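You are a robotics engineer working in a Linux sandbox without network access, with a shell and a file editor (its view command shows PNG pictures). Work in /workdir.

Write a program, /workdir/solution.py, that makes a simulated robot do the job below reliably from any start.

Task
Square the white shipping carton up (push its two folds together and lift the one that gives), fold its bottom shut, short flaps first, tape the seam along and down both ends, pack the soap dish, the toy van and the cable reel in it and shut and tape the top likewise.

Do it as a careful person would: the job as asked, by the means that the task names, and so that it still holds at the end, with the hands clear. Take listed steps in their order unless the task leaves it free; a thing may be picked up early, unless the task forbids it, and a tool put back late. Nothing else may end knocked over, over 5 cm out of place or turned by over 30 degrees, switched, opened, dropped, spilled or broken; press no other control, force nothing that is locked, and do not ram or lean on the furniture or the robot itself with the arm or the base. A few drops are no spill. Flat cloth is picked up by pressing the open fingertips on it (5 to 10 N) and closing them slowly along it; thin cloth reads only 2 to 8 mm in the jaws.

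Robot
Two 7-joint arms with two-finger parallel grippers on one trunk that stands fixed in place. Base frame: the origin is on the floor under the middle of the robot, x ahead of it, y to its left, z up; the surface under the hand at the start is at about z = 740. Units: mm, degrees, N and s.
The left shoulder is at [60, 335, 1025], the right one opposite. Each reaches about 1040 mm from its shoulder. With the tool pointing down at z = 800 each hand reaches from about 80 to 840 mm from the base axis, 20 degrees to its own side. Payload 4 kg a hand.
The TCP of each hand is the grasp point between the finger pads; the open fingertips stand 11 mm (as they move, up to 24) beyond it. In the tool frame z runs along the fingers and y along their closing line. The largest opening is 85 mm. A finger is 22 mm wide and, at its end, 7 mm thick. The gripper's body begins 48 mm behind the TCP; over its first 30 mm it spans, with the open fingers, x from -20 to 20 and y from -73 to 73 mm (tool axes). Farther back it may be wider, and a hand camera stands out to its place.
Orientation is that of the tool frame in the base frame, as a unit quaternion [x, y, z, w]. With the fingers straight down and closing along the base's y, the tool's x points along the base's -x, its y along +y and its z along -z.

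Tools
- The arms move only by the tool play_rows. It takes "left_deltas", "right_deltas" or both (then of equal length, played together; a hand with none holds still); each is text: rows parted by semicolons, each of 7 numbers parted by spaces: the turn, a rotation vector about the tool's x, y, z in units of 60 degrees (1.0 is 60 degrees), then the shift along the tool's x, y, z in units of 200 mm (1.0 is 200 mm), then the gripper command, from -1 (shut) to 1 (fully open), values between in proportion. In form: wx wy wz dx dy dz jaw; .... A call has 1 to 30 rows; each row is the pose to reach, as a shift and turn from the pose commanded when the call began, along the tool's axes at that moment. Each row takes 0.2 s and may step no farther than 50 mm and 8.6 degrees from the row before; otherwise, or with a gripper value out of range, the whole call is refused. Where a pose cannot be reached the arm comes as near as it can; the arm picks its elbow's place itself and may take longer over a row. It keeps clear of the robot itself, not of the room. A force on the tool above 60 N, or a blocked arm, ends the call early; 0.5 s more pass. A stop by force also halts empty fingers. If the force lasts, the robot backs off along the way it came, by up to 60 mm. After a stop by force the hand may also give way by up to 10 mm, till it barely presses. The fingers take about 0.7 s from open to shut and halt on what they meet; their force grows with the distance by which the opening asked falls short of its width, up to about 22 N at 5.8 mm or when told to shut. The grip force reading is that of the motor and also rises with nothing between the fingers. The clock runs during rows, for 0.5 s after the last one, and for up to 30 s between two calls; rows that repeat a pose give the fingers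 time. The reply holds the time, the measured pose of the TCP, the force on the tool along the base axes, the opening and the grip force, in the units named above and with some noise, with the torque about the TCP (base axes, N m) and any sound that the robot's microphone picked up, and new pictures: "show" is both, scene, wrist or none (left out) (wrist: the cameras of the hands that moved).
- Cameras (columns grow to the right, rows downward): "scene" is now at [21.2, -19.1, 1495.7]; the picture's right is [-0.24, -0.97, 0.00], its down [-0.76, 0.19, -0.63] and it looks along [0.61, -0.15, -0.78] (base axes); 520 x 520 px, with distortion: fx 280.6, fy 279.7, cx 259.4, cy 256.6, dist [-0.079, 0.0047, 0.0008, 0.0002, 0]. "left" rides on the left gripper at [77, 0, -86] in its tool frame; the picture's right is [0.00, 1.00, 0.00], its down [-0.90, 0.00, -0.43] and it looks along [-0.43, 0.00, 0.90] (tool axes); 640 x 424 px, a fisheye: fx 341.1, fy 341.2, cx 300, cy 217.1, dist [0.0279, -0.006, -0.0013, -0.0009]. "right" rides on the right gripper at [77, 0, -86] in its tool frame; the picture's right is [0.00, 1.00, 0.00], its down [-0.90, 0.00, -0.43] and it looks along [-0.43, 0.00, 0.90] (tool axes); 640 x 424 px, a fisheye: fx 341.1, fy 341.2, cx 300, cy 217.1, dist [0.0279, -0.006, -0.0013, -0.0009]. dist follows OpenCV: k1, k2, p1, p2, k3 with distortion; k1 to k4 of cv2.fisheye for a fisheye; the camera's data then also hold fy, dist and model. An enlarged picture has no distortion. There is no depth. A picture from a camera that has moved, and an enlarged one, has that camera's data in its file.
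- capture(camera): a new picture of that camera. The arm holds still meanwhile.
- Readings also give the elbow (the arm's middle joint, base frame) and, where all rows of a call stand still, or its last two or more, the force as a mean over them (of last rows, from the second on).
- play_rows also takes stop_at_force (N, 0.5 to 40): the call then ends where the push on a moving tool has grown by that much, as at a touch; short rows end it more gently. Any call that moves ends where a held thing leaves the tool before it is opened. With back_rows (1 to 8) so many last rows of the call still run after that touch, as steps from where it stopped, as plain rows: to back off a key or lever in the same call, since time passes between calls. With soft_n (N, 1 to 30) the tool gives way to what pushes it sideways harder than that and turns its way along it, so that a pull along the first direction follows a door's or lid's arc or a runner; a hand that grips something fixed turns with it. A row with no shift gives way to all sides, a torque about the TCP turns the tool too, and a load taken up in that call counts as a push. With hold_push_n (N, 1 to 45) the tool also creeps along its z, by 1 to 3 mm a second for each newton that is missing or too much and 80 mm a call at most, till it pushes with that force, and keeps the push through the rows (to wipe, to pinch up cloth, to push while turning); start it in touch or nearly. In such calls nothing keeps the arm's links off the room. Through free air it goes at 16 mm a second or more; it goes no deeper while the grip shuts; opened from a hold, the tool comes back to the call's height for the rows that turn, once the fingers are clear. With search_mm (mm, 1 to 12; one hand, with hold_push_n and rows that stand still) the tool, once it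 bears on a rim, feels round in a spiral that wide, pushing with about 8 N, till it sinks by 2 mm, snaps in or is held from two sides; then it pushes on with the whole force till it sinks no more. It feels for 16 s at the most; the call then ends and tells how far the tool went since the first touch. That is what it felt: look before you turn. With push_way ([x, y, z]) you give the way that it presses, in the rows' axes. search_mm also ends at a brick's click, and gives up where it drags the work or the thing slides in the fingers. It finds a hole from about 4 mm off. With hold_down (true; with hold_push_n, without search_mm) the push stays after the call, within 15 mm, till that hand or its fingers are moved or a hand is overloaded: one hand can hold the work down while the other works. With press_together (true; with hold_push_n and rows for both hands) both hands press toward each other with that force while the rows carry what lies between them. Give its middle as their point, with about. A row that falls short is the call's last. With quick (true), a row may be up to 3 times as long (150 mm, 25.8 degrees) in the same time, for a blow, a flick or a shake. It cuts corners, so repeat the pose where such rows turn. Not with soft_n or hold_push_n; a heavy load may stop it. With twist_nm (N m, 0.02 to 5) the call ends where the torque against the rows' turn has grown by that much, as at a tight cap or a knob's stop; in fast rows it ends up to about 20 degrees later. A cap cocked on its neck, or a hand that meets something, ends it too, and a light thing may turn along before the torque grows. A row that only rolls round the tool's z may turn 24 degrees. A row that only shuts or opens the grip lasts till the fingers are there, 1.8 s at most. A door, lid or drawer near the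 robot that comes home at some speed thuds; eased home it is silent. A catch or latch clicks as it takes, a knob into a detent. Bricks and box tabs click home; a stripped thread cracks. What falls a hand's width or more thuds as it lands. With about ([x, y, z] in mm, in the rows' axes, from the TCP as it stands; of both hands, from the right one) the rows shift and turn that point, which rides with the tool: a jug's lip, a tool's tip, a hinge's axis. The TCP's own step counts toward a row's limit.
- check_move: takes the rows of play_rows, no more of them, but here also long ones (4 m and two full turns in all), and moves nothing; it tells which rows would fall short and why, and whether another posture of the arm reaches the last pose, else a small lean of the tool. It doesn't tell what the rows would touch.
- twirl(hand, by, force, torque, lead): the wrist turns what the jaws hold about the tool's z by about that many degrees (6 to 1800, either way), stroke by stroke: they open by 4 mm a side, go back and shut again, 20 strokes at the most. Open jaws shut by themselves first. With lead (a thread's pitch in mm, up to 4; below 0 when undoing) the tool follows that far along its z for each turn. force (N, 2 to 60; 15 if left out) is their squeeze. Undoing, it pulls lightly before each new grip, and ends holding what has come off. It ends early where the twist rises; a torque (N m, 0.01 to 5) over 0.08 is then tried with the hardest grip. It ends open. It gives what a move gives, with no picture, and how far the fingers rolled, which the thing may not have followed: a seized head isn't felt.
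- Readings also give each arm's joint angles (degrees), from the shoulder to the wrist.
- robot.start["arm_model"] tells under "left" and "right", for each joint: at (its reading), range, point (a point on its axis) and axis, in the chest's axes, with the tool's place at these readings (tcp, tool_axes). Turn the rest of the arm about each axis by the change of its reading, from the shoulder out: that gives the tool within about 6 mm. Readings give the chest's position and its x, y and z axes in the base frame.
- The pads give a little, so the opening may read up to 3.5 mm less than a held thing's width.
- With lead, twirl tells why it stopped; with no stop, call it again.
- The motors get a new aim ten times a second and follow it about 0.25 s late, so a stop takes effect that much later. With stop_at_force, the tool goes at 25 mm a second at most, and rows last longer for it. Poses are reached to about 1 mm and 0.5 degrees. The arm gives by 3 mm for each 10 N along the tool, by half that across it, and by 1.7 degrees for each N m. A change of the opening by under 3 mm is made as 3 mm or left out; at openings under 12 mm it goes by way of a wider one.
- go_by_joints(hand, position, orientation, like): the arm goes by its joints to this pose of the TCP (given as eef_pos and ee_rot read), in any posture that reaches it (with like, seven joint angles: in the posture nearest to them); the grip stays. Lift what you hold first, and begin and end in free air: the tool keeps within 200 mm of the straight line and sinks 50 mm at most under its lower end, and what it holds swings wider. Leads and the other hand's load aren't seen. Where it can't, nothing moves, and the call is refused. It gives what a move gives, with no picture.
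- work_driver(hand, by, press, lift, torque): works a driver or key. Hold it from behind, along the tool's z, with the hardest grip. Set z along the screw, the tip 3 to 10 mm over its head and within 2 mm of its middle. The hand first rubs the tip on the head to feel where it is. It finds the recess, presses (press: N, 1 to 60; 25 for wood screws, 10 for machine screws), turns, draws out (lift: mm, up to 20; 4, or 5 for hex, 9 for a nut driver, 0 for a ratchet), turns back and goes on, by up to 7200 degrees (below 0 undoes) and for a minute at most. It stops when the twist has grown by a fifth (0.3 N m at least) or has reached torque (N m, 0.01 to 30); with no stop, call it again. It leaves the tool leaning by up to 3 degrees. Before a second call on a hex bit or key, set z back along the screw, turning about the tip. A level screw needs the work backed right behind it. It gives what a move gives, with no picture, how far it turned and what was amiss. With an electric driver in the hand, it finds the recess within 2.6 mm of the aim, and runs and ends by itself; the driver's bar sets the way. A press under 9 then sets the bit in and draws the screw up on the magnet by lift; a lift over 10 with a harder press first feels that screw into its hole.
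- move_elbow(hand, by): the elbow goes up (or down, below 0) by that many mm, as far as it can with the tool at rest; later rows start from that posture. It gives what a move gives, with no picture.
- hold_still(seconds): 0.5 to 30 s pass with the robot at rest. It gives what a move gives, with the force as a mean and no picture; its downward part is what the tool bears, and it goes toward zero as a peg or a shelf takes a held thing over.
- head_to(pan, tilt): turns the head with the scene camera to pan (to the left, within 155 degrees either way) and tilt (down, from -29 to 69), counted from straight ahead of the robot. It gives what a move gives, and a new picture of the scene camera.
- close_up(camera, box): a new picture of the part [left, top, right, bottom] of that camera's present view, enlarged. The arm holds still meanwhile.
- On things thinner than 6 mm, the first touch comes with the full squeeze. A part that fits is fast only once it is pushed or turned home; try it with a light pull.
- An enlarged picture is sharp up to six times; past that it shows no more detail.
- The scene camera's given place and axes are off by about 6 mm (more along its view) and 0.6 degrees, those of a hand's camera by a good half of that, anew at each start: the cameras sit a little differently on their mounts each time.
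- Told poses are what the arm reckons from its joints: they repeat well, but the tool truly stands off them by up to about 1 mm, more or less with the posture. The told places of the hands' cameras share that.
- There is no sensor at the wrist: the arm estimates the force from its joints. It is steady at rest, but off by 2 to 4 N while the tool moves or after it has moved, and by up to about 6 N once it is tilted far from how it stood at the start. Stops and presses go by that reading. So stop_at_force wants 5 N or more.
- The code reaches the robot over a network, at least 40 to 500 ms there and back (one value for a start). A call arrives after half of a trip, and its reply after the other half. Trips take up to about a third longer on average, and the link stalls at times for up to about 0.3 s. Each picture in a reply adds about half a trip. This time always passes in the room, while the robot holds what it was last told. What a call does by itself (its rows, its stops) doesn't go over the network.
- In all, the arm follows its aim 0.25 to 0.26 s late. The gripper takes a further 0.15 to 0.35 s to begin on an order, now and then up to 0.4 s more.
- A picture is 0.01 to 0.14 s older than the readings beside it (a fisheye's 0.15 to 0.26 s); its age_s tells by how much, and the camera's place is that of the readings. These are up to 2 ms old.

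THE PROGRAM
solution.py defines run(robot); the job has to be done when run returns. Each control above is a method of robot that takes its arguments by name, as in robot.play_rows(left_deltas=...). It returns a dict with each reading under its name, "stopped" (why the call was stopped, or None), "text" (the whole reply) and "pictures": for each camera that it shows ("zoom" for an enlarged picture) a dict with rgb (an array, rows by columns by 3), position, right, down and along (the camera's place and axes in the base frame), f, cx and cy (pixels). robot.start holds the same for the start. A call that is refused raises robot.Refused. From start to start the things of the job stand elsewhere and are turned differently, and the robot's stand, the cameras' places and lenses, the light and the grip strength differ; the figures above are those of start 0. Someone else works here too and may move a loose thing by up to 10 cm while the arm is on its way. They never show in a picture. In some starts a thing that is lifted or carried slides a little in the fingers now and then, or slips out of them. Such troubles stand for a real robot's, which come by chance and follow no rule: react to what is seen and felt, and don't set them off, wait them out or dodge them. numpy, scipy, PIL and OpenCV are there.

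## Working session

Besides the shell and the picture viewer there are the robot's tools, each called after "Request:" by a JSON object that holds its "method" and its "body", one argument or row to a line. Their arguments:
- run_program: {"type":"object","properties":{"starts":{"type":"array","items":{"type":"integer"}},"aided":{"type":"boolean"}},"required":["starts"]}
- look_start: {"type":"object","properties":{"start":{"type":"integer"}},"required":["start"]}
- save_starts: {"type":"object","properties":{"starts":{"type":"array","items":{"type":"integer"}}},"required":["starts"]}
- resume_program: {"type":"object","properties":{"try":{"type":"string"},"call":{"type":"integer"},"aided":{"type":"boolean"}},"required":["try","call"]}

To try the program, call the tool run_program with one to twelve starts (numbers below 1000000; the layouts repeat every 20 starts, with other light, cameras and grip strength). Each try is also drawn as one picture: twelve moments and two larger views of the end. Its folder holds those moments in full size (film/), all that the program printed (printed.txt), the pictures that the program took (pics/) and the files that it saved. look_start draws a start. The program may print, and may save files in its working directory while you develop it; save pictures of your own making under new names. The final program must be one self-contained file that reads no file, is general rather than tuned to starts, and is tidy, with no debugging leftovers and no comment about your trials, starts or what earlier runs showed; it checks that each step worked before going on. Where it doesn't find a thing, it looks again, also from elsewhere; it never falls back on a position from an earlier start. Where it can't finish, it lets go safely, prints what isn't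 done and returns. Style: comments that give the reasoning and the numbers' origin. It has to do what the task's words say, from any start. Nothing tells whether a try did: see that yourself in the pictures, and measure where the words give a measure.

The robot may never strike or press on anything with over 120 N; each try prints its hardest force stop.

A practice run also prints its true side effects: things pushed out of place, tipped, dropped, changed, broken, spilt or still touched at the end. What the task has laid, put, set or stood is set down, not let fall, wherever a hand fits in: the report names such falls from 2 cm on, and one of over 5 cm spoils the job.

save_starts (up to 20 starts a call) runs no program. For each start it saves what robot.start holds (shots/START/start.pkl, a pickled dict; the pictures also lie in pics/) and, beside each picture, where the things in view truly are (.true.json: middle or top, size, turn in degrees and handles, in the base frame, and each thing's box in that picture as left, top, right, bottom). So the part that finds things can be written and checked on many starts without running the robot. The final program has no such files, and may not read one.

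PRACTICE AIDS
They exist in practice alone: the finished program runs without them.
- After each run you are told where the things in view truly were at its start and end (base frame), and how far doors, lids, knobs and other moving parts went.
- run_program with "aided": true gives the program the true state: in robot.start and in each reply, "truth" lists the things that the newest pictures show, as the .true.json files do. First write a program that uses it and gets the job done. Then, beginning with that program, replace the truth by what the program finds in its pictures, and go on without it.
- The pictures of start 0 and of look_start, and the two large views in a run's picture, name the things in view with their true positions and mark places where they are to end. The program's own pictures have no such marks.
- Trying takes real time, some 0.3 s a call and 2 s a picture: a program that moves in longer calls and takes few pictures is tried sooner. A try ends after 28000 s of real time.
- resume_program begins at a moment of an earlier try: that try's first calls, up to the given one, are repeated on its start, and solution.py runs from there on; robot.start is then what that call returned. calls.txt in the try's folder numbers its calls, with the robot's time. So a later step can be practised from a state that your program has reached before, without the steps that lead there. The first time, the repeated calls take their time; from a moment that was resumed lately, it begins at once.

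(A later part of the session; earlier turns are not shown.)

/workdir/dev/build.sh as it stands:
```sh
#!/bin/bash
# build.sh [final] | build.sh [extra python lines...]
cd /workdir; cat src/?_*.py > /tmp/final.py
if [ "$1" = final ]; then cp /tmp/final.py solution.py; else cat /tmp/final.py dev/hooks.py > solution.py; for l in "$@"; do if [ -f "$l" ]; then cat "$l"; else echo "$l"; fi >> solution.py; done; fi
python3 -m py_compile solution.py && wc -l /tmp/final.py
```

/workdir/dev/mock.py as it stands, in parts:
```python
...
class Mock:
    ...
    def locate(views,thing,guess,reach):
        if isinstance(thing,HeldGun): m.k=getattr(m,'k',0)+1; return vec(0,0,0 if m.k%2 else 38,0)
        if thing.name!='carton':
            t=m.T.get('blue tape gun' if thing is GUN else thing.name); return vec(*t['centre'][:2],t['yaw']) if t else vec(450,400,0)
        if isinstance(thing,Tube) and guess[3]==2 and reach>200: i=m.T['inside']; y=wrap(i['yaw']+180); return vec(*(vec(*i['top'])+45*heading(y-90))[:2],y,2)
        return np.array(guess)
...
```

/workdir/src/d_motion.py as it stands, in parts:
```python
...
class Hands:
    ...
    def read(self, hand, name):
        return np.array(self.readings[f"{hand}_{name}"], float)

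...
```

```bash
cd /workdir; cat dev/mock.py
```

```text
"""kinematic mock: python errors, joint limits, clearances. usage: mock.py start..."""
import os,sys,re,pickle,collections; sys.path.insert(0,'/workdir/dev')
import lib0; from lay import truth
import numpy as np, glob
src=''.join(open(f).read() for f in sorted(glob.glob('/workdir/src/?_*.py')))
exec(src.replace('raise Trouble(f"{control}','raise  Trouble(f"{control}').replace('raise Trouble(','str('))
np.set_printoptions(precision=0,suppress=True,linewidth=200)
def seg(a,b,r,n=8): return [(*(a+(b-a)*t),r) for t in np.linspace(0,1,n)]
def hand(p,R,w):
    S=[(83,0,-101,15),(-36,0,-102,19),(55,28,-153,20),(55,-28,-153,20),(0,50,-78,18),(0,-50,-78,18),(0,w/2+16,-30,15),(0,-w/2-16,-30,15)]
    return [(*(p+R@vec(*s[:3])),s[3]) for s in S]+seg(p-R[:,2]*105,p-R[:,2]*310,39)
def fingers(p,R,w): return [(*(p+R@vec(0,s*(w/2+5),z)),9) for s in(-1,1) for z in (fingertip(w)-9,-5)]
def gunpts(o,Rg):
    S=[(x,-17,0,14) for x in range(-145,0,20)]+[(38+28*cos_sin(a)[0],9.5+28*cos_sin(a)[1],0,27) for a in range(0,360,45)]+[(100,-25,0,24),(135,-45,0,18)]
    return [(*(o+Rg@vec(*s[:3])),s[3]) for s in S]
def dist(A,B):
    A=np.array(A);B=np.array(B); return (np.linalg.norm(A[:,None,:3]-B[None,:,:3],axis=2)-A[:,None,3]-B[None,:,3]).min()
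def quad(A,o,e1,e2):
    A=np.array(A); d=A[:,:3]-o; a=np.clip(d@e1/(e1@e1),0,1); b=np.clip(d@e2/(e2@e2),0,1)
    return (np.linalg.norm(d-a[:,None]*e1-b[:,None]*e2,axis=1)-A[:,3]).min()
class Mock:
    class Refused(Exception): pass
    def __init__(s,n):
        s.start=pickle.load(open(f'/workdir/shots/{n}/start.pkl','rb')); s.T={**truth((n+20)%40),**truth(n)}
        s.arm={h:lib0.Arm(s.start,h) for h in HANDS}; s.q={h:s.arm[h].q0.copy() for h in HANDS}
        s.cmd={h:(np.array(s.start[h+'_eef_pos']),Rotation.from_quat(s.start[h+'_ee_rot']).as_matrix(),85) for h in HANDS}
        s.t=0; s.calls=0; s.worst={}; s.step=''; s.job=None; s.pts={h:s.arm[h].fk(s.q[h])[2] for h in HANDS}
    def reply(s,text=''):
        s.calls+=1; r=dict(stopped=None,text=text,time=s.t,pictures=s.start['pictures'])
        for h in HANDS:
            p,R,w=s.cmd[h]; r.update({h+'_eef_pos':p,h+'_ee_rot':Rotation.from_matrix(R).as_quat(),h+'_grip_width':w or 22,h+'_force':[0,0,0],h+'_moment':[0,0,0],h+'_elbow':s.pts[h][3],h+'_joint angles':s.q[h]})
        return r
    def note(s,k,v,lim):
        if v<lim:
            f=sys._getframe(1); 
            while f.f_code.co_name not in('go',): f=f.f_back
            key=(s.step,k); 
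            if v<s.worst.get(key,(999,))[0]: s.worst[key]=(round(v),f.f_back.f_code.co_name,f.f_back.f_back.f_code.co_name,f.f_back.f_back.f_back.f_code.co_name,*(str(s.cmd[h][0])+str(s.q[h]) for h in HANDS if h in k or 'right' not in k and h=='left'))
    def check(s):
        H={h:hand(*s.cmd[h]) for h in HANDS}; F={h:fingers(*s.cmd[h]) for h in HANDS}
        A={h:seg(s.pts[h][1],s.pts[h][3],48,10)+seg(s.pts[h][3],s.pts[h][5],44,8) for h in HANDS}; G=[]
        if 'left' in s.job.hands.laden and s.cmd['left'][0][2]>900:
            p,R,_=s.cmd['left']; Rg=R@hand_on_gun(38)[1].T; G=gunpts(p-Rg@SEATED_AT,Rg)
        s.note('armarm',dist(H['left']+A['left']+G,H['right']+A['right']),25)
        if G: s.note('gun-fingers',dist(G,F['right']),15); s.note('gun-ownarm',dist(G,A['left']),15)
        l=s.T.get('carton leaflet'); al=H['left']+H['right']+F['left']+F['right']+G+A['left']+A['right']
        if l:
            d=heading(l['yaw']); n=np.cross(Z,d); n*=-np.sign(n[0]); c=vec(*l['centre'][:2],740)
            s.note('leaflet',min(quad(al,c-d*210+n*96*k,d*420,-n*96*k+Z*265) for k in(1,-1)),25)
        if 'left' not in s.job.hands.laden and 'tape' not in s.step:
            g=s.T.get('blue tape gun')
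            if g: s.note('gun',dist(H['left']+F['left'],gunpts(vec(*g['centre']),turn_by(Z*g['yaw']))),12)
        s.note('table',min(a[2]-a[3] for a in H['left']+H['right'])-740,20)
        c=s.job.carton
        if isinstance(c.shape,Box) and 'turn' not in s.step and 'move' not in s.step:
            o,u,n=c.frame(); body=H['left']+H['right']; m=999
            for out,span,half,hinge,ang in((u,n*SIDE,END,SHORT_HINGE,c.shape.short),(n,u*END,SIDE,LONG_HINGE,c.shape.long)):
                for k in(1,-1):
                    m=min(m,quad(body,o+k*out*half-span+Z*hinge,2*span,-Z*100)); cc,ss=cos_sin(ang)
                    if not('flaps' in s.step and (('short' in s.step)==(out is u))): m=min(m,quad(body,o+k*out*half-span+Z*hinge,2*span,70*(Z*cc-k*out*ss)))
            s.note('carton',m-2,6)
    def play_rows(s,**a):
        rows={h:[[float(v) for v in r.split()] for r in a[h+'_deltas'].split(';')] for h in HANDS if h+'_deltas' in a}
        base=dict(s.cmd); n=len(next(iter(rows.values()))); assert n<=30
        for i in range(n):
            for h in rows:
                r=np.array(rows[h][i]); p0,R0,_=base[h]; p=p0+R0@r[3:6]*200; R=R0@turn_by(r[:3]*60); pp,RR,_=s.cmd[h]
                assert np.linalg.norm(p-pp)<=50 and np.linalg.norm(turn_of(RR.T@R))<=8.6,(np.linalg.norm(p-pp),np.linalg.norm(turn_of(RR.T@R)))
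                s.cmd[h]=(p,R,(r[6]+1)*42.5); q=s.q[h].copy(); q[2]+=np.clip(0.15*((-35 if h=='left' else -35)-q[2]),-4,4)*0
                s.q[h],e=s.arm[h].ik(p,R,q,it=25); s.pts[h]=s.arm[h].fk(s.q[h])[2]
                s.note('ik-'+h,-e,-3); s.note('wrist-'+h,np.linalg.norm(p-R[:,2]*310-SHOULDER[h]),258); s.note('j7-'+h,175-abs(s.q[h][6]),8)
            s.t+=.2; s.check()
        s.t+=.7; r=s.reply('heard: rip'+(' snap' if sys._getframe(3).f_code.co_name=='cut' else ''))
        if 'stop_at_force' in a and sys._getframe(3).f_code.co_name=='lower': r['stopped']='as much as was asked'
        return r
    def go_by_joints(s,hand,position,orientation,like):
        R=Rotation.from_quat(orientation).as_matrix(); s.cmd[hand]=(np.array(position),R,s.cmd[hand][2]); s.q[hand],e=s.arm[hand].ik(np.array(position),R,np.array(like,float),it=100); s.pts[hand]=s.arm[hand].fk(s.q[hand])[2]; return s.reply()
    def hold_still(s,seconds): s.t+=seconds+.2; return s.reply()
    def capture(s,camera): s.t+=.3; return s.reply()
    def head_to(s,**a): s.t+=1; return s.reply()
def one(n):
    global locate,fit
    fit=lambda views,shape,place,reach:(place,0 if shape is job.carton.shape else 1)
    m=Mock(n); job=m.job=Job(m); Carton.feel_table=lambda s,p:(0,0)
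    def locate(views,thing,guess,reach):
        if isinstance(thing,HeldGun): m.k=getattr(m,'k',0)+1; return vec(0,0,0 if m.k%2 else 38,0)
        if thing.name!='carton':
            t=m.T.get('blue tape gun' if thing is GUN else thing.name); return vec(*t['centre'][:2],t['yaw']) if t else vec(450,400,0)
        if isinstance(thing,Tube) and guess[3]==2 and reach>200: i=m.T['inside']; y=wrap(i['yaw']+180); return vec(*(vec(*i['top'])+45*heading(y-90))[:2],y,2)
        return np.array(guess)
    o=[]
    for name,berth,step in job.steps():
        m.step='move '+name
        if berth: job.carton.bring_to(job.berths[berth])
        m.step=name+(' turn' if 'stand' in name or 'lay it' in name else ''); step()
    o.append(f'{n}: t={m.t:.0f} calls={m.calls} {job.berths} off={job.fold_offset}')
    return o[0],m.worst
if __name__=='__main__':
    from multiprocessing import Pool
    ns=[int(a) for a in sys.argv[1:]] or list(range(20)); agg=collections.defaultdict(list)
    for n,(o,w) in zip(ns,Pool(2).map(one,ns)):
        for k,v in w.items(): agg[k].append((v[0],n,*v[1:]))
    for k,v in agg.items(): 
        if re.search(os.environ.get('K','.'),k[1]): print(k,len(v),*sorted(v)[:int(os.environ.get('N',1))],sep='\n     ' if 'N' in os.environ else ' ')
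```

```bash
cd /workdir; python3 - <<'EOF'
s=open('dev/mock.py').read()
s=s.replace("    fit=lambda views,shape,place,reach:(place,0 if shape is job.carton.shape else 1)\n","    fit=lambda views,shape,place,reach:(locate(views,shape,place,reach),1) if sys._getframe(1).f_code.co_name=='approach' else (place,0 if shape is job.carton.shape else 1)\n")
open('dev/mock.py','w').write(s)
EOF
time python3 dev/mock.py 0 2>&1 | tail -30 | cut -c1-220
```

```text
('stand it bottom up turn', 'wrist-right') 1 (255, 0, 'roll_over', 'quarter_turn', 'one', '[434. -53. 870.][-25.  55. -49. 142.  23. -38.  90.]')
('fold the short bottom flaps', 'armarm') 1 (2, 0, 'fold_short_flaps', 'one', 'mapstar', '[455. 161. 915.][   2.   28.  -31.  100.   17.   56. -129.]')
('fold the short bottom flaps', 'carton') 1 (2, 0, 'fold_short_flaps', 'one', 'mapstar', '[455. 169. 900.][   1.   29.  -30.  102.   18.   54. -129.]')
('tape the bottom', 'gun-fingers') 1 (-13, 0, 'seat', 'tape', 'one', '[ 380.  120. 1150.][  17.   11.  -21.   76.    4.   94. -142.]')
('tape the bottom', 'armarm') 1 (1, 0, 'hold_down', 'lay_strip', 'tape', '[ 542.  164. 1100.][118. -45.  98. 103. -16.  42.  34.]')
('tape the bottom', 'carton') 1 (-5, 0, 'hold_down', 'lay_strip', 'tape', '[ 276.  -76. 1162.][ 25. -11. -46. 113.  34.  32. -44.]')
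('lay it down turn', 'wrist-right') 1 (258, 0, 'roll_over', 'quarter_turn', 'one', '[434. -48. 840.][-11.  53. -29. 142.  36. -51.  75.]')
('pack the soap dish', 'carton') 1 (-12, 0, 'lower', 'set_down', 'pack', '[ 455.  315. 1023.][-24.  16. -19.  95. -10.  72. -81.]')
('pack the toy van', 'carton') 1 (-8, 0, 'lower', 'set_down', 'pack', '[ 455.  315. 1023.][-24.  16. -19.  95. -10.  72. -81.]')
('pack the cable reel', 'carton') 1 (5, 0, 'lower', 'set_down', 'pack', '[ 455.  315. 1023.][-24.  16. -19.  95. -10.  72. -81.]')
('fold the short top flaps', 'armarm') 1 (2, 0, 'fold_short_flaps', 'one', 'mapstar', '[455. 161. 847.][  16.   31.  -10.  106.    7.   43. -120.]')
('tape the top', 'gun-fingers') 1 (-13, 0, 'seat', 'tape', 'one', '[ 380.  120. 1150.][  29.   10.   -5.   77.    1.   94. -139.]')
('tape the top', 'armarm') 1 (1, 0, 'hold_down', 'lay_strip', 'tape', '[ 542.  164. 1032.][ 123.  -44.  113.  108.  148.  -38. -124.]')
('tape the top', 'carton') 1 (-5, 0, 'hold_down', 'lay_strip', 'tape', '[ 276.  -76. 1094.][ 38.  -3. -41. 123.  65.  30. -78.]')
real	0m6.795s
user	0m6.726s
sys	0m0.186s
```

```bash
cd /workdir; dev/build.sh
```

```text
1650 /tmp/final.py
```

Request:
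{"method": "run_program", "body": {
  "starts": [60,61,62,63,64,65,66,67,68,69,70,71],
  "aided": false
}}

```text
start 60: the program ran to its end; ended at 859 s after 389 calls; force stops 0; side effects: none; picture: runs/050_start60/film.png
truly, at the start (base frame, mm): soap dish middle [538.0, -370.0, 760.0], turned -170.0 degrees; white shipping carton inside top [429.0, 131.0, 813.0], turned -89.0 degrees; toy van middle [523.0, -286.0, 767.0], turned -170.0 degrees; cable reel middle [510.0, -212.0, 764.0], turned -170.0 degrees; white shipping carton back bottom flap middle [390.0, -10.0, 751.0], turned to 0.0 degrees (shut 90.0, open 0.0); picking board middle [523.0, -286.0, 744.0], turned -170.0 degrees; white shipping carton back wall middle [476.0, -8.0, 751.0], turned to 178.0 degrees (shut 90.0, open 0.0); white shipping carton left bottom flap middle [390.0, 160.0, 748.0], turned to 0.0 degrees (shut 90.0, open 0.0); white shipping carton left wall middle [473.0, 162.0, 748.0], turned to 2.0 degrees (shut 90.0, open 0.0); white shipping carton front bottom flap middle [387.0, 130.0, 742.0], turned to 0.0 degrees (shut 90.0, open 0.0); white shipping carton back top flap middle [563.0, -6.0, 751.0], turned to 0.0 degrees (shut 90.0, open 0.0); white shipping carton left top flap middle [555.0, 164.0, 748.0], turned to 0.0 degrees (shut 90.0, open 0.0); white shipping carton front top flap middle [560.0, 134.0, 742.0], turned to 0.0 degrees (shut 90.0, open 0.0); blue tape gun middle [515.0, 356.0, 769.0], turned 11.0 degrees
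truly, at the end (base frame, mm): white shipping carton middle [471.0, 11.0, 792.0], turned -139.0 degrees; blue tape gun middle [518.0, 358.0, 769.0], turned 11.0 degrees; white shipping carton left top flap middle [472.0, 107.0, 839.0], turned to 90.3 degrees (shut 90.0, open 0.0); white shipping carton back top flap middle [396.0, 89.0, 843.0], turned to 90.4 degrees (shut 90.0, open 0.0); picking board middle [523.0, -286.0, 744.0], turned -170.0 degrees
truly, parts that move: white shipping carton back bottom flap turns from 90 (shut) to 0 (open) degrees: 0 at the start, 0 to 90.4 on the way, 90.2 at the end; white shipping carton back wall turns from 90 (shut) to 0 (open) degrees: 178 at the start, 45 to 178 on the way, 91.8 at the end; white shipping carton left bottom flap turns from 90 (shut) to 0 (open) degrees: 0 at the start, 0 to 148.1 on the way, 89.7 at the end; white shipping carton left wall turns from 90 (shut) to 0 (open) degrees: 2 at the start, 2 to 135 on the way, 88.2 at the end; white shipping carton front bottom flap turns from 90 (shut) to 0 (open) degrees: 0 at the start, 0 to 90.4 on the way, 90.2 at the end; white shipping carton back top flap turns from 90 (shut) to 0 (open) degrees: 0 at the start, -74.9 to 90.4 on the way, 90.4 at the end; white shipping carton left top flap turns from 90 (shut) to 0 (open) degrees: 0 at the start, -0.4 to 145.4 on the way, 90.3 at the end; white shipping carton front top flap turns from 90 (shut) to 0 (open) degrees: 0 at the start, -74.7 to 90.4 on the way, 90.4 at the end
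END t858

start 61: the program ran to its end; ended at 1187 s after 541 calls; force stops 0; side effects: none; picture: runs/050_start61/film.png
truly, at the start (base frame, mm): soap dish middle [546.0, -283.0, 760.0], turned -121.0 degrees; white shipping carton inside top [341.0, 153.0, 813.0], turned -91.0 degrees; toy van middle [473.0, -239.0, 767.0], turned -121.0 degrees; cable reel middle [409.0, -201.0, 764.0], turned -121.0 degrees; picking board middle [473.0, -239.0, 744.0], turned -121.0 degrees; white shipping carton left top flap middle [469.0, 181.0, 748.0], turned to 0.0 degrees (shut 90.0, open 0.0); white shipping carton front top flap middle [472.0, 151.0, 742.0], turned to 0.0 degrees (shut 90.0, open 0.0); white shipping carton left wall middle [386.0, 183.0, 748.0], turned to 2.0 degrees (shut 90.0, open 0.0); white shipping carton right top flap middle [464.0, -19.0, 744.0], turned to -0.0 degrees (shut 90.0, open 0.0); blue tape gun middle [447.0, 439.0, 769.0], turned -6.0 degrees; white shipping carton left bottom flap middle [304.0, 184.0, 748.0], turned to 0.0 degrees (shut 90.0, open 0.0); white shipping carton back top flap middle [469.0, 11.0, 751.0], turned to 0.0 degrees (shut 90.0, open 0.0); white shipping carton right wall middle [382.0, -18.0, 744.0], turned to 2.0 degrees (shut 90.0, open 0.0); carton leaflet middle [765.0, 146.0, 873.0], turned -83.0 degrees; white shipping carton front bottom flap middle [299.0, 154.0, 742.0], turned to 0.0 degrees (shut 90.0, open 0.0); white shipping carton back wall middle [382.0, 13.0, 751.0], turned to 178.0 degrees (shut 90.0, open 0.0)
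truly, at the end (base frame, mm): white shipping carton middle [462.0, 10.0, 792.0], turned -138.0 degrees; blue tape gun middle [611.0, 562.0, 769.0], turned 158.0 degrees; picking board middle [473.0, -239.0, 744.0], turned -121.0 degrees
truly, parts that move: white shipping carton left top flap turns from 90 (shut) to 0 (open) degrees: 0 at the start, -1.4 to 147.3 on the way, 90.3 at the end; white shipping carton front top flap turns from 90 (shut) to 0 (open) degrees: 0 at the start, -75.5 to 90.3 on the way, 90.3 at the end; white shipping carton left wall turns from 90 (shut) to 0 (open) degrees: 2 at the start, 2 to 135 on the way, 87.2 at the end; white shipping carton right top flap turns from 90 (shut) to 0 (open) degrees: -0 at the start, -1.1 to 151.8 on the way, 91.7 at the end; white shipping carton left bottom flap turns from 90 (shut) to 0 (open) degrees: 0 at the start, 0 to 150.8 on the way, 89.7 at the end; white shipping carton back top flap turns from 90 (shut) to 0 (open) degrees: 0 at the start, -73.4 to 90.4 on the way, 90.4 at the end; white shipping carton right wall turns from 90 (shut) to 0 (open) degrees: 2 at the start, 2 to 135 on the way, 87.2 at the end; white shipping carton front bottom flap turns from 90 (shut) to 0 (open) degrees: 0 at the start, 0 to 90.4 on the way, 90.2 at the end
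Trouble: the long flaps did not both lie flat
Trouble: stopped (left hand): the held thing left the tool; the commanded pose is now the measured one
Trouble: left hand out of reach, approached as far as the arm can: row 9 (row 9: joint 6 at its end (1 is at the shoulder); short by 10.0 mm and 0.0 degrees)
Trouble: left hand out of reach, approached as far as the arm can: row 9 (row 9: joint 6 at its end (1 is at the shoulder); short by 10.0 mm and 0.0 degrees)
Trouble: left hand out of reach, approached as far as the arm can: row 9 (row 9: joint 6 at its end (1 is at the shoulder); short by 10.0 mm and 0.0 degrees)
Trouble: left hand out of reach, approached as far as the arm can: row 9 (row 9: joint 6 at its end (1 is at the shoulder); short by 10.0 mm and 0.0 degrees)
Trouble: left hand out of reach, approached as far as the arm can: row 9 (row 9: joint 6 at its end (1 is at the shoulder); short by 10.0 mm and 0.0 degrees)
Trouble: left hand out of reach, approached as far as the arm can: row 9 (row 9: joint 6 at its end (1 is at the shoulder); short by 10.0 mm and 0.0 degrees)
Trouble: left hand out of reach, approached as far as the arm can: row 9 (row 9: joint 6 at its end (1 is at the shoulder); short by 10.0 mm and 0.0 degrees)
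FAIL 14 tape the top

start 62: the program ran to its end; ended at 334 s after 182 calls; force stops 0; side effects: none; picture: runs/050_start62/film.png
truly, at the start (base frame, mm): soap dish middle [599.0, -203.0, 760.0], turned -105.0 degrees; white shipping carton inside top [307.0, 175.0, 813.0], turned -80.0 degrees; toy van middle [517.0, -181.0, 767.0], turned -105.0 degrees; cable reel middle [444.0, -162.0, 764.0], turned -105.0 degrees; white shipping carton left top flap middle [427.0, 226.0, 748.0], turned to 0.0 degrees (shut 90.0, open 0.0); white shipping carton front top flap middle [436.0, 197.0, 742.0], turned to 0.0 degrees (shut 90.0, open 0.0); picking board middle [517.0, -181.0, 744.0], turned -105.0 degrees; white shipping carton left wall middle [346.0, 212.0, 748.0], turned to 2.0 degrees (shut 90.0, open 0.0); carton leaflet middle [696.0, 157.0, 873.0], turned -90.0 degrees; white shipping carton right wall middle [380.0, 15.0, 744.0], turned to 2.0 degrees (shut 90.0, open 0.0); white shipping carton left bottom flap middle [265.0, 198.0, 748.0], turned to 0.0 degrees (shut 90.0, open 0.0); white shipping carton back top flap middle [460.0, 60.0, 751.0], turned to 0.0 degrees (shut 90.0, open 0.0); white shipping carton back wall middle [375.0, 45.0, 751.0], turned to 178.0 degrees (shut 90.0, open 0.0); white shipping carton right bottom flap middle [299.0, 1.0, 744.0], turned to -0.0 degrees (shut 90.0, open 0.0); blue tape gun middle [414.0, 535.0, 769.0], turned 7.0 degrees; white shipping carton front bottom flap middle [266.0, 168.0, 742.0], turned to 0.0 degrees (shut 90.0, open 0.0)
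truly, at the end (base frame, mm): white shipping carton middle [351.0, 183.0, 742.0], turned -80.0 degrees; soap dish middle [599.0, -203.0, 760.0], turned -105.0 degrees; white shipping carton inside top [307.0, 175.0, 813.0], turned -80.0 degrees; toy van middle [517.0, -181.0, 767.0], turned -105.0 degrees; cable reel middle [444.0, -162.0, 764.0], turned -105.0 degrees; blue tape gun middle [414.0, 535.0, 769.0], turned 7.0 degrees; white shipping carton left top flap middle [427.0, 226.0, 748.0], turned to 0.0 degrees (shut 90.0, open 0.0); white shipping carton left wall middle [346.0, 212.0, 748.0], turned to 2.0 degrees (shut 90.0, open 0.0)
truly, parts that move: white shipping carton left top flap turns from 90 (shut) to 0 (open) degrees: 0 at the start, 0 to 0 on the way, 0 at the end; white shipping carton front top flap turns from 90 (shut) to 0 (open) degrees: 0 at the start, 0 to 0 on the way, 0 at the end; white shipping carton left wall turns from 90 (shut) to 0 (open) degrees: 2 at the start, 2 to 2 on the way, 2 at the end; white shipping carton right wall turns from 90 (shut) to 0 (open) degrees: 2 at the start, 2 to 2 on the way, 2 at the end; white shipping carton left bottom flap turns from 90 (shut) to 0 (open) degrees: 0 at the start, 0 to 0 on the way, 0 at the end; white shipping carton back top flap turns from 90 (shut) to 0 (open) degrees: 0 at the start, 0 to 0 on the way, 0 at the end; white shipping carton back wall turns from 90 (shut) to 0 (open) degrees: 178 at the start, 178 to 178 on the way, 178 at the end; white shipping carton right bottom flap turns from 90 (shut) to 0 (open) degrees: -0 at the start, -0 to -0 on the way, -0 at the end
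Trouble: the fingers did not come down on bare table
Trouble: the fingers did not come down on bare table
Trouble: the fingers did not come down on bare table
Trouble: the fingers did not come down on bare table
Trouble: the fingers did not come down on bare table
Trouble: the fingers did not come down on bare table
Trouble: the fingers did not come down on bare table
Trouble: the fingers did not come down on bare table
FAIL 1 square the carton

start 63: the program ran to its end; ended at 1254 s after 572 calls; force stops 0; side effects: none; picture: runs/050_start63/film.png
truly, at the start (base frame, mm): white shipping carton middle [421.0, 272.0, 742.0], turned -89.0 degrees; soap dish middle [691.0, -145.0, 760.0], turned -97.0 degrees; white shipping carton inside top [376.0, 271.0, 813.0], turned -89.0 degrees; toy van middle [607.0, -135.0, 767.0], turned -97.0 degrees; cable reel middle [533.0, -126.0, 764.0], turned -97.0 degrees; blue tape gun middle [471.0, 474.0, 769.0], turned 6.0 degrees; white shipping carton left top flap middle [502.0, 303.0, 748.0], turned to 0.0 degrees (shut 90.0, open 0.0); picking board middle [607.0, -135.0, 744.0], turned -97.0 degrees; white shipping carton left wall middle [420.0, 302.0, 748.0], turned to 2.0 degrees (shut 90.0, open 0.0); white shipping carton front top flap middle [507.0, 273.0, 742.0], turned to 0.0 degrees (shut 90.0, open 0.0); white shipping carton right wall middle [424.0, 101.0, 744.0], turned to 2.0 degrees (shut 90.0, open 0.0); white shipping carton back wall middle [423.0, 132.0, 751.0], turned to 178.0 degrees (shut 90.0, open 0.0); white shipping carton right bottom flap middle [341.0, 100.0, 744.0], turned to -0.0 degrees (shut 90.0, open 0.0); white shipping carton back top flap middle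 [510.0, 133.0, 751.0], turned to 0.0 degrees (shut 90.0, open 0.0); white shipping carton left bottom flap middle [338.0, 300.0, 748.0], turned to 0.0 degrees (shut 90.0, open 0.0); white shipping carton back bottom flap middle [337.0, 130.0, 751.0], turned to 0.0 degrees (shut 90.0, open 0.0)
truly, at the end (base frame, mm): white shipping carton middle [468.0, 28.0, 792.0], turned -136.0 degrees; blue tape gun middle [481.0, 476.0, 769.0], turned 8.0 degrees; white shipping carton left top flap middle [465.0, 123.0, 839.0], turned to 90.1 degrees (shut 90.0, open 0.0); white shipping carton back top flap middle [389.0, 102.0, 843.0], turned to 90.3 degrees (shut 90.0, open 0.0); white shipping carton left wall middle [489.0, 149.0, 792.0], turned to 87.2 degrees (shut 90.0, open 0.0); white shipping carton back wall middle [364.0, 127.0, 792.0], turned to 92.8 degrees (shut 90.0, open 0.0)
truly, parts that move: white shipping carton left top flap turns from 90 (shut) to 0 (open) degrees: 0 at the start, -0.2 to 148.1 on the way, 90.1 at the end; white shipping carton left wall turns from 90 (shut) to 0 (open) degrees: 2 at the start, 2 to 135 on the way, 87.2 at the end; white shipping carton front top flap turns from 90 (shut) to 0 (open) degrees: 0 at the start, -75.1 to 90.4 on the way, 90.3 at the end; white shipping carton right wall turns from 90 (shut) to 0 (open) degrees: 2 at the start, 2 to 135 on the way, 87.2 at the end; white shipping carton back wall turns from 90 (shut) to 0 (open) degrees: 178 at the start, 45 to 178 on the way, 92.8 at the end; white shipping carton right bottom flap turns from 90 (shut) to 0 (open) degrees: -0 at the start, -0 to 152.2 on the way, 89.7 at the end; white shipping carton back top flap turns from 90 (shut) to 0 (open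) degrees: 0 at the start, -75.2 to 90.3 on the way, 90.3 at the end; white shipping carton left bottom flap turns from 90 (shut) to 0 (open) degrees: 0 at the start, 0 to 147.5 on the way, 89.7 at the end
Trouble: stopped in row 10 (left hand): the held thing left the tool; the commanded pose is now the measured one
Trouble: stopped in row 1 (left hand): the held thing left the tool; the commanded pose is now the measured one
END t1254

start 64: the program ran to its end; ended at 814 s after 420 calls; force stops 0; side effects: none; picture: runs/050_start64/film.png
truly, at the start (base frame, mm): soap dish middle [461.0, -168.0, 760.0], turned 7.0 degrees; white shipping carton inside top [296.0, 180.0, 813.0], turned -90.0 degrees; toy van middle [471.0, -252.0, 767.0], turned 7.0 degrees; cable reel middle [479.0, -326.0, 764.0], turned 7.0 degrees; white shipping carton left top flap middle [423.0, 211.0, 748.0], turned to 0.0 degrees (shut 90.0, open 0.0); white shipping carton front top flap middle [427.0, 181.0, 742.0], turned to 0.0 degrees (shut 90.0, open 0.0); carton leaflet middle [692.0, 93.0, 873.0], turned -92.0 degrees; white shipping carton left wall middle [341.0, 211.0, 748.0], turned to 2.0 degrees (shut 90.0, open 0.0); blue tape gun middle [433.0, 424.0, 769.0], turned -14.0 degrees; picking board middle [471.0, -252.0, 744.0], turned 7.0 degrees; white shipping carton back top flap middle [428.0, 41.0, 751.0], turned to 0.0 degrees (shut 90.0, open 0.0); white shipping carton right wall middle [342.0, 10.0, 744.0], turned to 2.0 degrees (shut 90.0, open 0.0); white shipping carton back wall middle [342.0, 41.0, 751.0], turned to 178.0 degrees (shut 90.0, open 0.0); white shipping carton left bottom flap middle [258.0, 210.0, 748.0],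 turned to 0.0 degrees (shut 90.0, open 0.0); white shipping carton front bottom flap middle [255.0, 180.0, 742.0], turned to 0.0 degrees (shut 90.0, open 0.0); white shipping carton right bottom flap middle [260.0, 10.0, 744.0], turned to -0.0 degrees (shut 90.0, open 0.0)
truly, at the end (base frame, mm): white shipping carton middle [443.0, 12.0, 792.0], turned -137.0 degrees; blue tape gun middle [434.0, 421.0, 769.0], turned -14.0 degrees; white shipping carton left top flap middle [442.0, 107.0, 839.0], turned to 90.1 degrees (shut 90.0, open 0.0); white shipping carton back top flap middle [367.0, 89.0, 843.0], turned to 90.3 degrees (shut 90.0, open 0.0); picking board middle [471.0, -252.0, 744.0], turned 7.0 degrees; white shipping carton left wall middle [468.0, 132.0, 792.0], turned to 88.3 degrees (shut 90.0, open 0.0)
truly, parts that move: white shipping carton left top flap turns from 90 (shut) to 0 (open) degrees: 0 at the start, -0.1 to 146.8 on the way, 90.1 at the end; white shipping carton front top flap turns from 90 (shut) to 0 (open) degrees: 0 at the start, -74.3 to 90.4 on the way, 90.3 at the end; white shipping carton left wall turns from 90 (shut) to 0 (open) degrees: 2 at the start, 2 to 135 on the way, 88.3 at the end; white shipping carton back top flap turns from 90 (shut) to 0 (open) degrees: 0 at the start, -74.2 to 90.3 on the way, 90.3 at the end; white shipping carton right wall turns from 90 (shut) to 0 (open) degrees: 2 at the start, 2 to 135 on the way, 88.3 at the end; white shipping carton back wall turns from 90 (shut) to 0 (open) degrees: 178 at the start, 45 to 178 on the way, 91.7 at the end; white shipping carton left bottom flap turns from 90 (shut) to 0 (open) degrees: 0 at the start, 0 to 142.7 on the way, 89.8 at the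 end; white shipping carton front bottom flap turns from 90 (shut) to 0 (open) degrees: 0 at the start, 0 to 90.4 on the way, 90.2 at the end
END t814

start 65: the program ran to its end; ended at 813 s after 413 calls; force stops 0; side effects: none; picture: runs/050_start65/film.png
truly, at the start (base frame, mm): soap dish middle [566.0, -134.0, 760.0], turned -61.0 degrees; white shipping carton inside top [409.0, 203.0, 813.0], turned -98.0 degrees; toy van middle [492.0, -175.0, 767.0], turned -61.0 degrees; cable reel middle [426.0, -211.0, 764.0], turned -61.0 degrees; picking board middle [492.0, -175.0, 744.0], turned -61.0 degrees; white shipping carton right top flap middle [512.0, 18.0, 744.0], turned to -0.0 degrees (shut 90.0, open 0.0); white shipping carton back top flap middle [520.0, 47.0, 751.0], turned to 0.0 degrees (shut 90.0, open 0.0); white shipping carton right wall middle [430.0, 29.0, 744.0], turned to 2.0 degrees (shut 90.0, open 0.0); white shipping carton back wall middle [434.0, 59.0, 751.0], turned to 178.0 degrees (shut 90.0, open 0.0); white shipping carton left wall middle [457.0, 227.0, 748.0], turned to 2.0 degrees (shut 90.0, open 0.0); white shipping carton left bottom flap middle [376.0, 238.0, 748.0], turned to 0.0 degrees (shut 90.0, open 0.0); blue tape gun middle [508.0, 445.0, 769.0], turned -21.0 degrees; white shipping carton left top flap middle [539.0, 216.0, 748.0], turned to 0.0 degrees (shut 90.0, open 0.0); white shipping carton front bottom flap middle [368.0, 209.0, 742.0], turned to 0.0 degrees (shut 90.0, open 0.0); white shipping carton right bottom flap middle [348.0, 40.0, 744.0], turned to -0.0 degrees (shut 90.0, open 0.0); white shipping carton front top flap middle [539.0, 186.0, 742.0], turned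 to 0.0 degrees (shut 90.0, open 0.0)
truly, at the end (base frame, mm): white shipping carton middle [472.0, 32.0, 792.0], turned -136.0 degrees; blue tape gun middle [508.0, 447.0, 769.0], turned -21.0 degrees; white shipping carton left top flap middle [470.0, 127.0, 839.0], turned to 90.1 degrees (shut 90.0, open 0.0); white shipping carton back top flap middle [393.0, 106.0, 843.0], turned to 90.3 degrees (shut 90.0, open 0.0); white shipping carton back wall middle [369.0, 132.0, 792.0], turned to 92.8 degrees (shut 90.0, open 0.0); white shipping carton left wall middle [494.0, 152.0, 792.0], turned to 87.2 degrees (shut 90.0, open 0.0)
truly, parts that move: white shipping carton right top flap turns from 90 (shut) to 0 (open) degrees: -0 at the start, -0.8 to 149.3 on the way, 90.2 at the end; white shipping carton back top flap turns from 90 (shut) to 0 (open) degrees: 0 at the start, -73.3 to 90.3 on the way, 90.3 at the end; white shipping carton right wall turns from 90 (shut) to 0 (open) degrees: 2 at the start, 2 to 135 on the way, 87.2 at the end; white shipping carton back wall turns from 90 (shut) to 0 (open) degrees: 178 at the start, 45 to 178 on the way, 92.8 at the end; white shipping carton left wall turns from 90 (shut) to 0 (open) degrees: 2 at the start, 2 to 135 on the way, 87.2 at the end; white shipping carton left bottom flap turns from 90 (shut) to 0 (open) degrees: 0 at the start, 0 to 148.2 on the way, 89.7 at the end; white shipping carton left top flap turns from 90 (shut) to 0 (open) degrees: 0 at the start, -1.1 to 147.2 on the way, 90.1 at the end; white shipping carton front bottom flap turns from 90 (shut) to 0 (open) degrees: 0 at the start, 0 to 90.3 on the way, 90.2 at the end
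END t813

start 66: the program ran to its end; ended at 840 s after 417 calls; force stops 0; side effects: none; picture: runs/050_start66/film.png
truly, at the start (base frame, mm): soap dish middle [435.0, -443.0, 760.0], turned 177.0 degrees; white shipping carton inside top [295.0, 20.0, 813.0], turned -93.0 degrees; toy van middle [440.0, -359.0, 767.0], turned 177.0 degrees; cable reel middle [445.0, -284.0, 764.0], turned 177.0 degrees; white shipping carton left top flap middle [423.0, 43.0, 748.0], turned to 0.0 degrees (shut 90.0, open 0.0); white shipping carton front top flap middle [425.0, 13.0, 742.0], turned to 0.0 degrees (shut 90.0, open 0.0); white shipping carton left wall middle [341.0, 48.0, 748.0], turned to 2.0 degrees (shut 90.0, open 0.0); carton leaflet middle [703.0, 4.0, 873.0], turned -92.0 degrees; white shipping carton back top flap middle [418.0, -127.0, 751.0], turned to 0.0 degrees (shut 90.0, open 0.0); picking board middle [440.0, -359.0, 744.0], turned 177.0 degrees; white shipping carton left bottom flap middle [259.0, 52.0, 748.0], turned to 0.0 degrees (shut 90.0, open 0.0); white shipping carton back wall middle [332.0, -122.0, 751.0], turned to 178.0 degrees (shut 90.0, open 0.0); white shipping carton right top flap middle [413.0, -156.0, 744.0], turned to -0.0 degrees (shut 90.0, open 0.0); white shipping carton front bottom flap middle [253.0, 22.0, 742.0], turned to 0.0 degrees (shut 90.0, open 0.0); white shipping carton right wall middle [330.0, -152.0, 744.0], turned to 2.0 degrees (shut 90.0, open 0.0); white shipping carton back bottom flap middle [246.0, -117.0, 751.0], turned to 0.0 degrees (shut 90.0, open 0.0)
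truly, at the end (base frame, mm): white shipping carton middle [461.0, 10.0, 792.0], turned -138.0 degrees; blue tape gun middle [461.0, 353.0, 769.0], turned -7.0 degrees; picking board middle [440.0, -360.0, 744.0], turned 177.0 degrees; white shipping carton left top flap middle [462.0, 107.0, 839.0], turned to 90.1 degrees (shut 90.0, open 0.0); white shipping carton back top flap middle [388.0, 90.0, 843.0], turned to 90.3 degrees (shut 90.0, open 0.0)
truly, parts that move: white shipping carton left top flap turns from 90 (shut) to 0 (open) degrees: 0 at the start, 0 to 147.5 on the way, 90.1 at the end; white shipping carton front top flap turns from 90 (shut) to 0 (open) degrees: 0 at the start, -75.3 to 90.4 on the way, 90.3 at the end; white shipping carton left wall turns from 90 (shut) to 0 (open) degrees: 2 at the start, 2 to 135 on the way, 89.7 at the end; white shipping carton back top flap turns from 90 (shut) to 0 (open) degrees: 0 at the start, -73.5 to 90.3 on the way, 90.3 at the end; white shipping carton left bottom flap turns from 90 (shut) to 0 (open) degrees: 0 at the start, 0 to 159.3 on the way, 89.8 at the end; white shipping carton back wall turns from 90 (shut) to 0 (open) degrees: 178 at the start, 45 to 178 on the way, 90.3 at the end; white shipping carton right top flap turns from 90 (shut) to 0 (open) degrees: -0 at the start, -0 to 147.3 on the way, 90.1 at the end; white shipping carton front bottom flap turns from 90 (shut) to 0 (open) degrees: 0 at the start, 0 to 90.4 on the way, 90.2 at the end
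END t840

start 67: the program ran to its end; ended at 965 s after 431 calls; force stops 0; side effects: none; picture: runs/050_start67/film.png
truly, at the start (base frame, mm): soap dish middle [660.0, -284.0, 760.0], turned -122.0 degrees; white shipping carton inside top [370.0, 229.0, 813.0], turned -97.0 degrees; toy van middle [588.0, -240.0, 767.0], turned -122.0 degrees; cable reel middle [524.0, -200.0, 764.0], turned -122.0 degrees; picking board middle [588.0, -240.0, 744.0], turned -122.0 degrees; white shipping carton right top flap middle [475.0, 44.0, 744.0], turned to -0.0 degrees (shut 90.0, open 0.0); white shipping carton back top flap middle [483.0, 74.0, 751.0], turned to 0.0 degrees (shut 90.0, open 0.0); white shipping carton left top flap middle [500.0, 243.0, 748.0], turned to 0.0 degrees (shut 90.0, open 0.0); white shipping carton right wall middle [394.0, 54.0, 744.0], turned to 2.0 degrees (shut 90.0, open 0.0); white shipping carton left wall middle [418.0, 253.0, 748.0], turned to 2.0 degrees (shut 90.0, open 0.0); white shipping carton front top flap middle [500.0, 212.0, 742.0], turned to 0.0 degrees (shut 90.0, open 0.0); white shipping carton back wall middle [397.0, 84.0, 751.0], turned to 178.0 degrees (shut 90.0, open 0.0); white shipping carton left bottom flap middle [337.0, 263.0, 748.0], turned to 0.0 degrees (shut 90.0, open 0.0); carton leaflet middle [729.0, 163.0, 873.0], turned -89.0 degrees; white shipping carton front bottom flap middle [329.0, 234.0, 742.0], turned to 0.0 degrees (shut 90.0, open 0.0); white shipping carton right bottom flap middle [312.0, 65.0, 744.0], turned to -0.0 degrees (shut 90.0, open 0.0)
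truly, at the end (base frame, mm): white shipping carton middle [461.0, 9.0, 792.0], turned -139.0 degrees; blue tape gun middle [493.0, 494.0, 769.0], turned 9.0 degrees; white shipping carton left top flap middle [462.0, 105.0, 839.0], turned to 90.1 degrees (shut 90.0, open 0.0); white shipping carton back top flap middle [386.0, 87.0, 843.0], turned to 90.3 degrees (shut 90.0, open 0.0)
truly, parts that move: white shipping carton right top flap turns from 90 (shut) to 0 (open) degrees: -0 at the start, -0.7 to 147.4 on the way, 90.1 at the end; white shipping carton back top flap turns from 90 (shut) to 0 (open) degrees: 0 at the start, -73.5 to 90.3 on the way, 90.3 at the end; white shipping carton left top flap turns from 90 (shut) to 0 (open) degrees: 0 at the start, -0.4 to 147.8 on the way, 90.1 at the end; white shipping carton right wall turns from 90 (shut) to 0 (open) degrees: 2 at the start, 2 to 135 on the way, 87.9 at the end; white shipping carton left wall turns from 90 (shut) to 0 (open) degrees: 2 at the start, 2 to 135 on the way, 87.9 at the end; white shipping carton front top flap turns from 90 (shut) to 0 (open) degrees: 0 at the start, -75.2 to 90.4 on the way, 90.3 at the end; white shipping carton back wall turns from 90 (shut) to 0 (open) degrees: 178 at the start, 45 to 178 on the way, 92.1 at the end; white shipping carton left bottom flap turns from 90 (shut) to 0 (open) degrees: 0 at the start, 0 to 146.6 on the way, 89.7 at the end
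Trouble: the long flaps did not both lie flat
END t965

start 68: the program ran to its end; ended at 851 s after 429 calls; force stops 0; side effects: none; picture: runs/050_start68/film.png
truly, at the start (base frame, mm): soap dish middle [432.0, -409.0, 760.0], turned -170.0 degrees; white shipping carton inside top [395.0, 110.0, 813.0], turned -90.0 degrees; toy van middle [416.0, -326.0, 767.0], turned -170.0 degrees; cable reel middle [403.0, -252.0, 764.0], turned -170.0 degrees; picking board middle [416.0, -326.0, 744.0], turned -170.0 degrees; white shipping carton right wall middle [440.0, -60.0, 744.0], turned to 2.0 degrees (shut 90.0, open 0.0); white shipping carton right top flap middle [522.0, -60.0, 744.0], turned to -0.0 degrees (shut 90.0, open 0.0); white shipping carton left wall middle [440.0, 140.0, 748.0], turned to 2.0 degrees (shut 90.0, open 0.0); white shipping carton back wall middle [440.0, -30.0, 751.0], turned to 178.0 degrees (shut 90.0, open 0.0); white shipping carton back top flap middle [526.0, -30.0, 751.0], turned to 0.0 degrees (shut 90.0, open 0.0); white shipping carton left bottom flap middle [358.0, 140.0, 748.0], turned to 0.0 degrees (shut 90.0, open 0.0); white shipping carton right bottom flap middle [358.0, -60.0, 744.0], turned to -0.0 degrees (shut 90.0, open 0.0); white shipping carton left top flap middle [522.0, 140.0, 748.0], turned to 0.0 degrees (shut 90.0, open 0.0); white shipping carton front bottom flap middle [354.0, 110.0, 742.0], turned to 0.0 degrees (shut 90.0, open 0.0); white shipping carton front top flap middle [526.0, 110.0, 742.0], turned to 0.0 degrees (shut 90.0, open 0.0); white shipping carton back bottom flap middle [354.0, -30.0, 751.0], turned to 0.0 degrees (shut 90.0, open 0.0)
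truly, at the end (base frame, mm): white shipping carton middle [460.0, 9.0, 792.0], turned -138.0 degrees; blue tape gun middle [493.0, 359.0, 769.0], turned 0.0 degrees; picking board middle [416.0, -326.0, 744.0], turned -170.0 degrees; white shipping carton left top flap middle [461.0, 105.0, 839.0], turned to 90.8 degrees (shut 90.0, open 0.0); white shipping carton back top flap middle [386.0, 88.0, 843.0], turned to 90.4 degrees (shut 90.0, open 0.0)
truly, parts that move: white shipping carton right wall turns from 90 (shut) to 0 (open) degrees: 2 at the start, 2 to 135 on the way, 88.5 at the end; white shipping carton right top flap turns from 90 (shut) to 0 (open) degrees: -0 at the start, -0.9 to 151.1 on the way, 91.3 at the end; white shipping carton left wall turns from 90 (shut) to 0 (open) degrees: 2 at the start, 2 to 135 on the way, 88.5 at the end; white shipping carton back wall turns from 90 (shut) to 0 (open) degrees: 178 at the start, 45 to 178 on the way, 91.5 at the end; white shipping carton back top flap turns from 90 (shut) to 0 (open) degrees: 0 at the start, -74.4 to 90.4 on the way, 90.4 at the end; white shipping carton left bottom flap turns from 90 (shut) to 0 (open) degrees: 0 at the start, 0 to 140 on the way, 89.7 at the end; white shipping carton right bottom flap turns from 90 (shut) to 0 (open) degrees: -0 at the start, -0 to 164.3 on the way, 89.7 at the end; white shipping carton left top flap turns from 90 (shut) to 0 (open) degrees: 0 at the start, -0.1 to 146.2 on the way, 90.8 at the end
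Trouble: the long flaps did not both lie flat
END t851

start 69: the program ran to its end; ended at 1001 s after 409 calls; force stops 0; side effects: none; picture: runs/050_start69/film.png
truly, at the start (base frame, mm): soap dish middle [558.0, -192.0, 760.0], turned 10.0 degrees; white shipping carton inside top [342.0, 163.0, 813.0], turned -79.0 degrees; toy van middle [572.0, -276.0, 767.0], turned 10.0 degrees; cable reel middle [585.0, -349.0, 764.0], turned 10.0 degrees; picking board middle [572.0, -276.0, 744.0], turned 10.0 degrees; white shipping carton left wall middle [380.0, 201.0, 748.0], turned to 2.0 degrees (shut 90.0, open 0.0); white shipping carton left top flap middle [461.0, 217.0, 748.0], turned to 0.0 degrees (shut 90.0, open 0.0); white shipping carton front top flap middle [471.0, 188.0, 742.0], turned to 0.0 degrees (shut 90.0, open 0.0); white shipping carton right wall middle [419.0, 4.0, 744.0], turned to 2.0 degrees (shut 90.0, open 0.0); white shipping carton left bottom flap middle [299.0, 185.0, 748.0], turned to 0.0 degrees (shut 90.0, open 0.0); white shipping carton right top flap middle [500.0, 20.0, 744.0], turned to -0.0 degrees (shut 90.0, open 0.0); white shipping carton back wall middle [413.0, 34.0, 751.0], turned to 178.0 degrees (shut 90.0, open 0.0); white shipping carton back top flap middle [498.0, 51.0, 751.0], turned to 0.0 degrees (shut 90.0, open 0.0); white shipping carton front bottom flap middle [301.0, 154.0, 742.0], turned to 0.0 degrees (shut 90.0, open 0.0); white shipping carton right bottom flap middle [338.0, -12.0, 744.0], turned to -0.0 degrees (shut 90.0, open 0.0); white shipping carton back bottom flap middle [328.0, 17.0, 751.0], turned to 0.0 degrees (shut 90.0, open 0.0)
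truly, at the end (base frame, mm): white shipping carton middle [463.0, 12.0, 792.0], turned -138.0 degrees; blue tape gun middle [477.0, 425.0, 769.0], turned -3.0 degrees; white shipping carton left top flap middle [462.0, 106.0, 839.0], turned to 90.0 degrees (shut 90.0, open 0.0); white shipping carton back top flap middle [386.0, 88.0, 843.0], turned to 90.3 degrees (shut 90.0, open 0.0)
truly, parts that move: white shipping carton left wall turns from 90 (shut) to 0 (open) degrees: 2 at the start, 2 to 135 on the way, 87.3 at the end; white shipping carton left top flap turns from 90 (shut) to 0 (open) degrees: 0 at the start, -0.9 to 146.4 on the way, 90 at the end; white shipping carton front top flap turns from 90 (shut) to 0 (open) degrees: 0 at the start, -76.1 to 90.4 on the way, 90.3 at the end; white shipping carton right wall turns from 90 (shut) to 0 (open) degrees: 2 at the start, 2 to 135 on the way, 87.3 at the end; white shipping carton left bottom flap turns from 90 (shut) to 0 (open) degrees: 0 at the start, 0 to 147.6 on the way, 89.7 at the end; white shipping carton right top flap turns from 90 (shut) to 0 (open) degrees: -0 at the start, -0.7 to 148.9 on the way, 90.1 at the end; white shipping carton back wall turns from 90 (shut) to 0 (open) degrees: 178 at the start, 45 to 178 on the way, 92.7 at the end; white shipping carton back top flap turns from 90 (shut) to 0 (open) degrees: 0 at the start, -74.5 to 90.3 on the way, 90.3 at the end
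END t1001

start 70: the program ran to its end; ended at 884 s after 430 calls; force stops 0; side effects: none; picture: runs/050_start70/film.png
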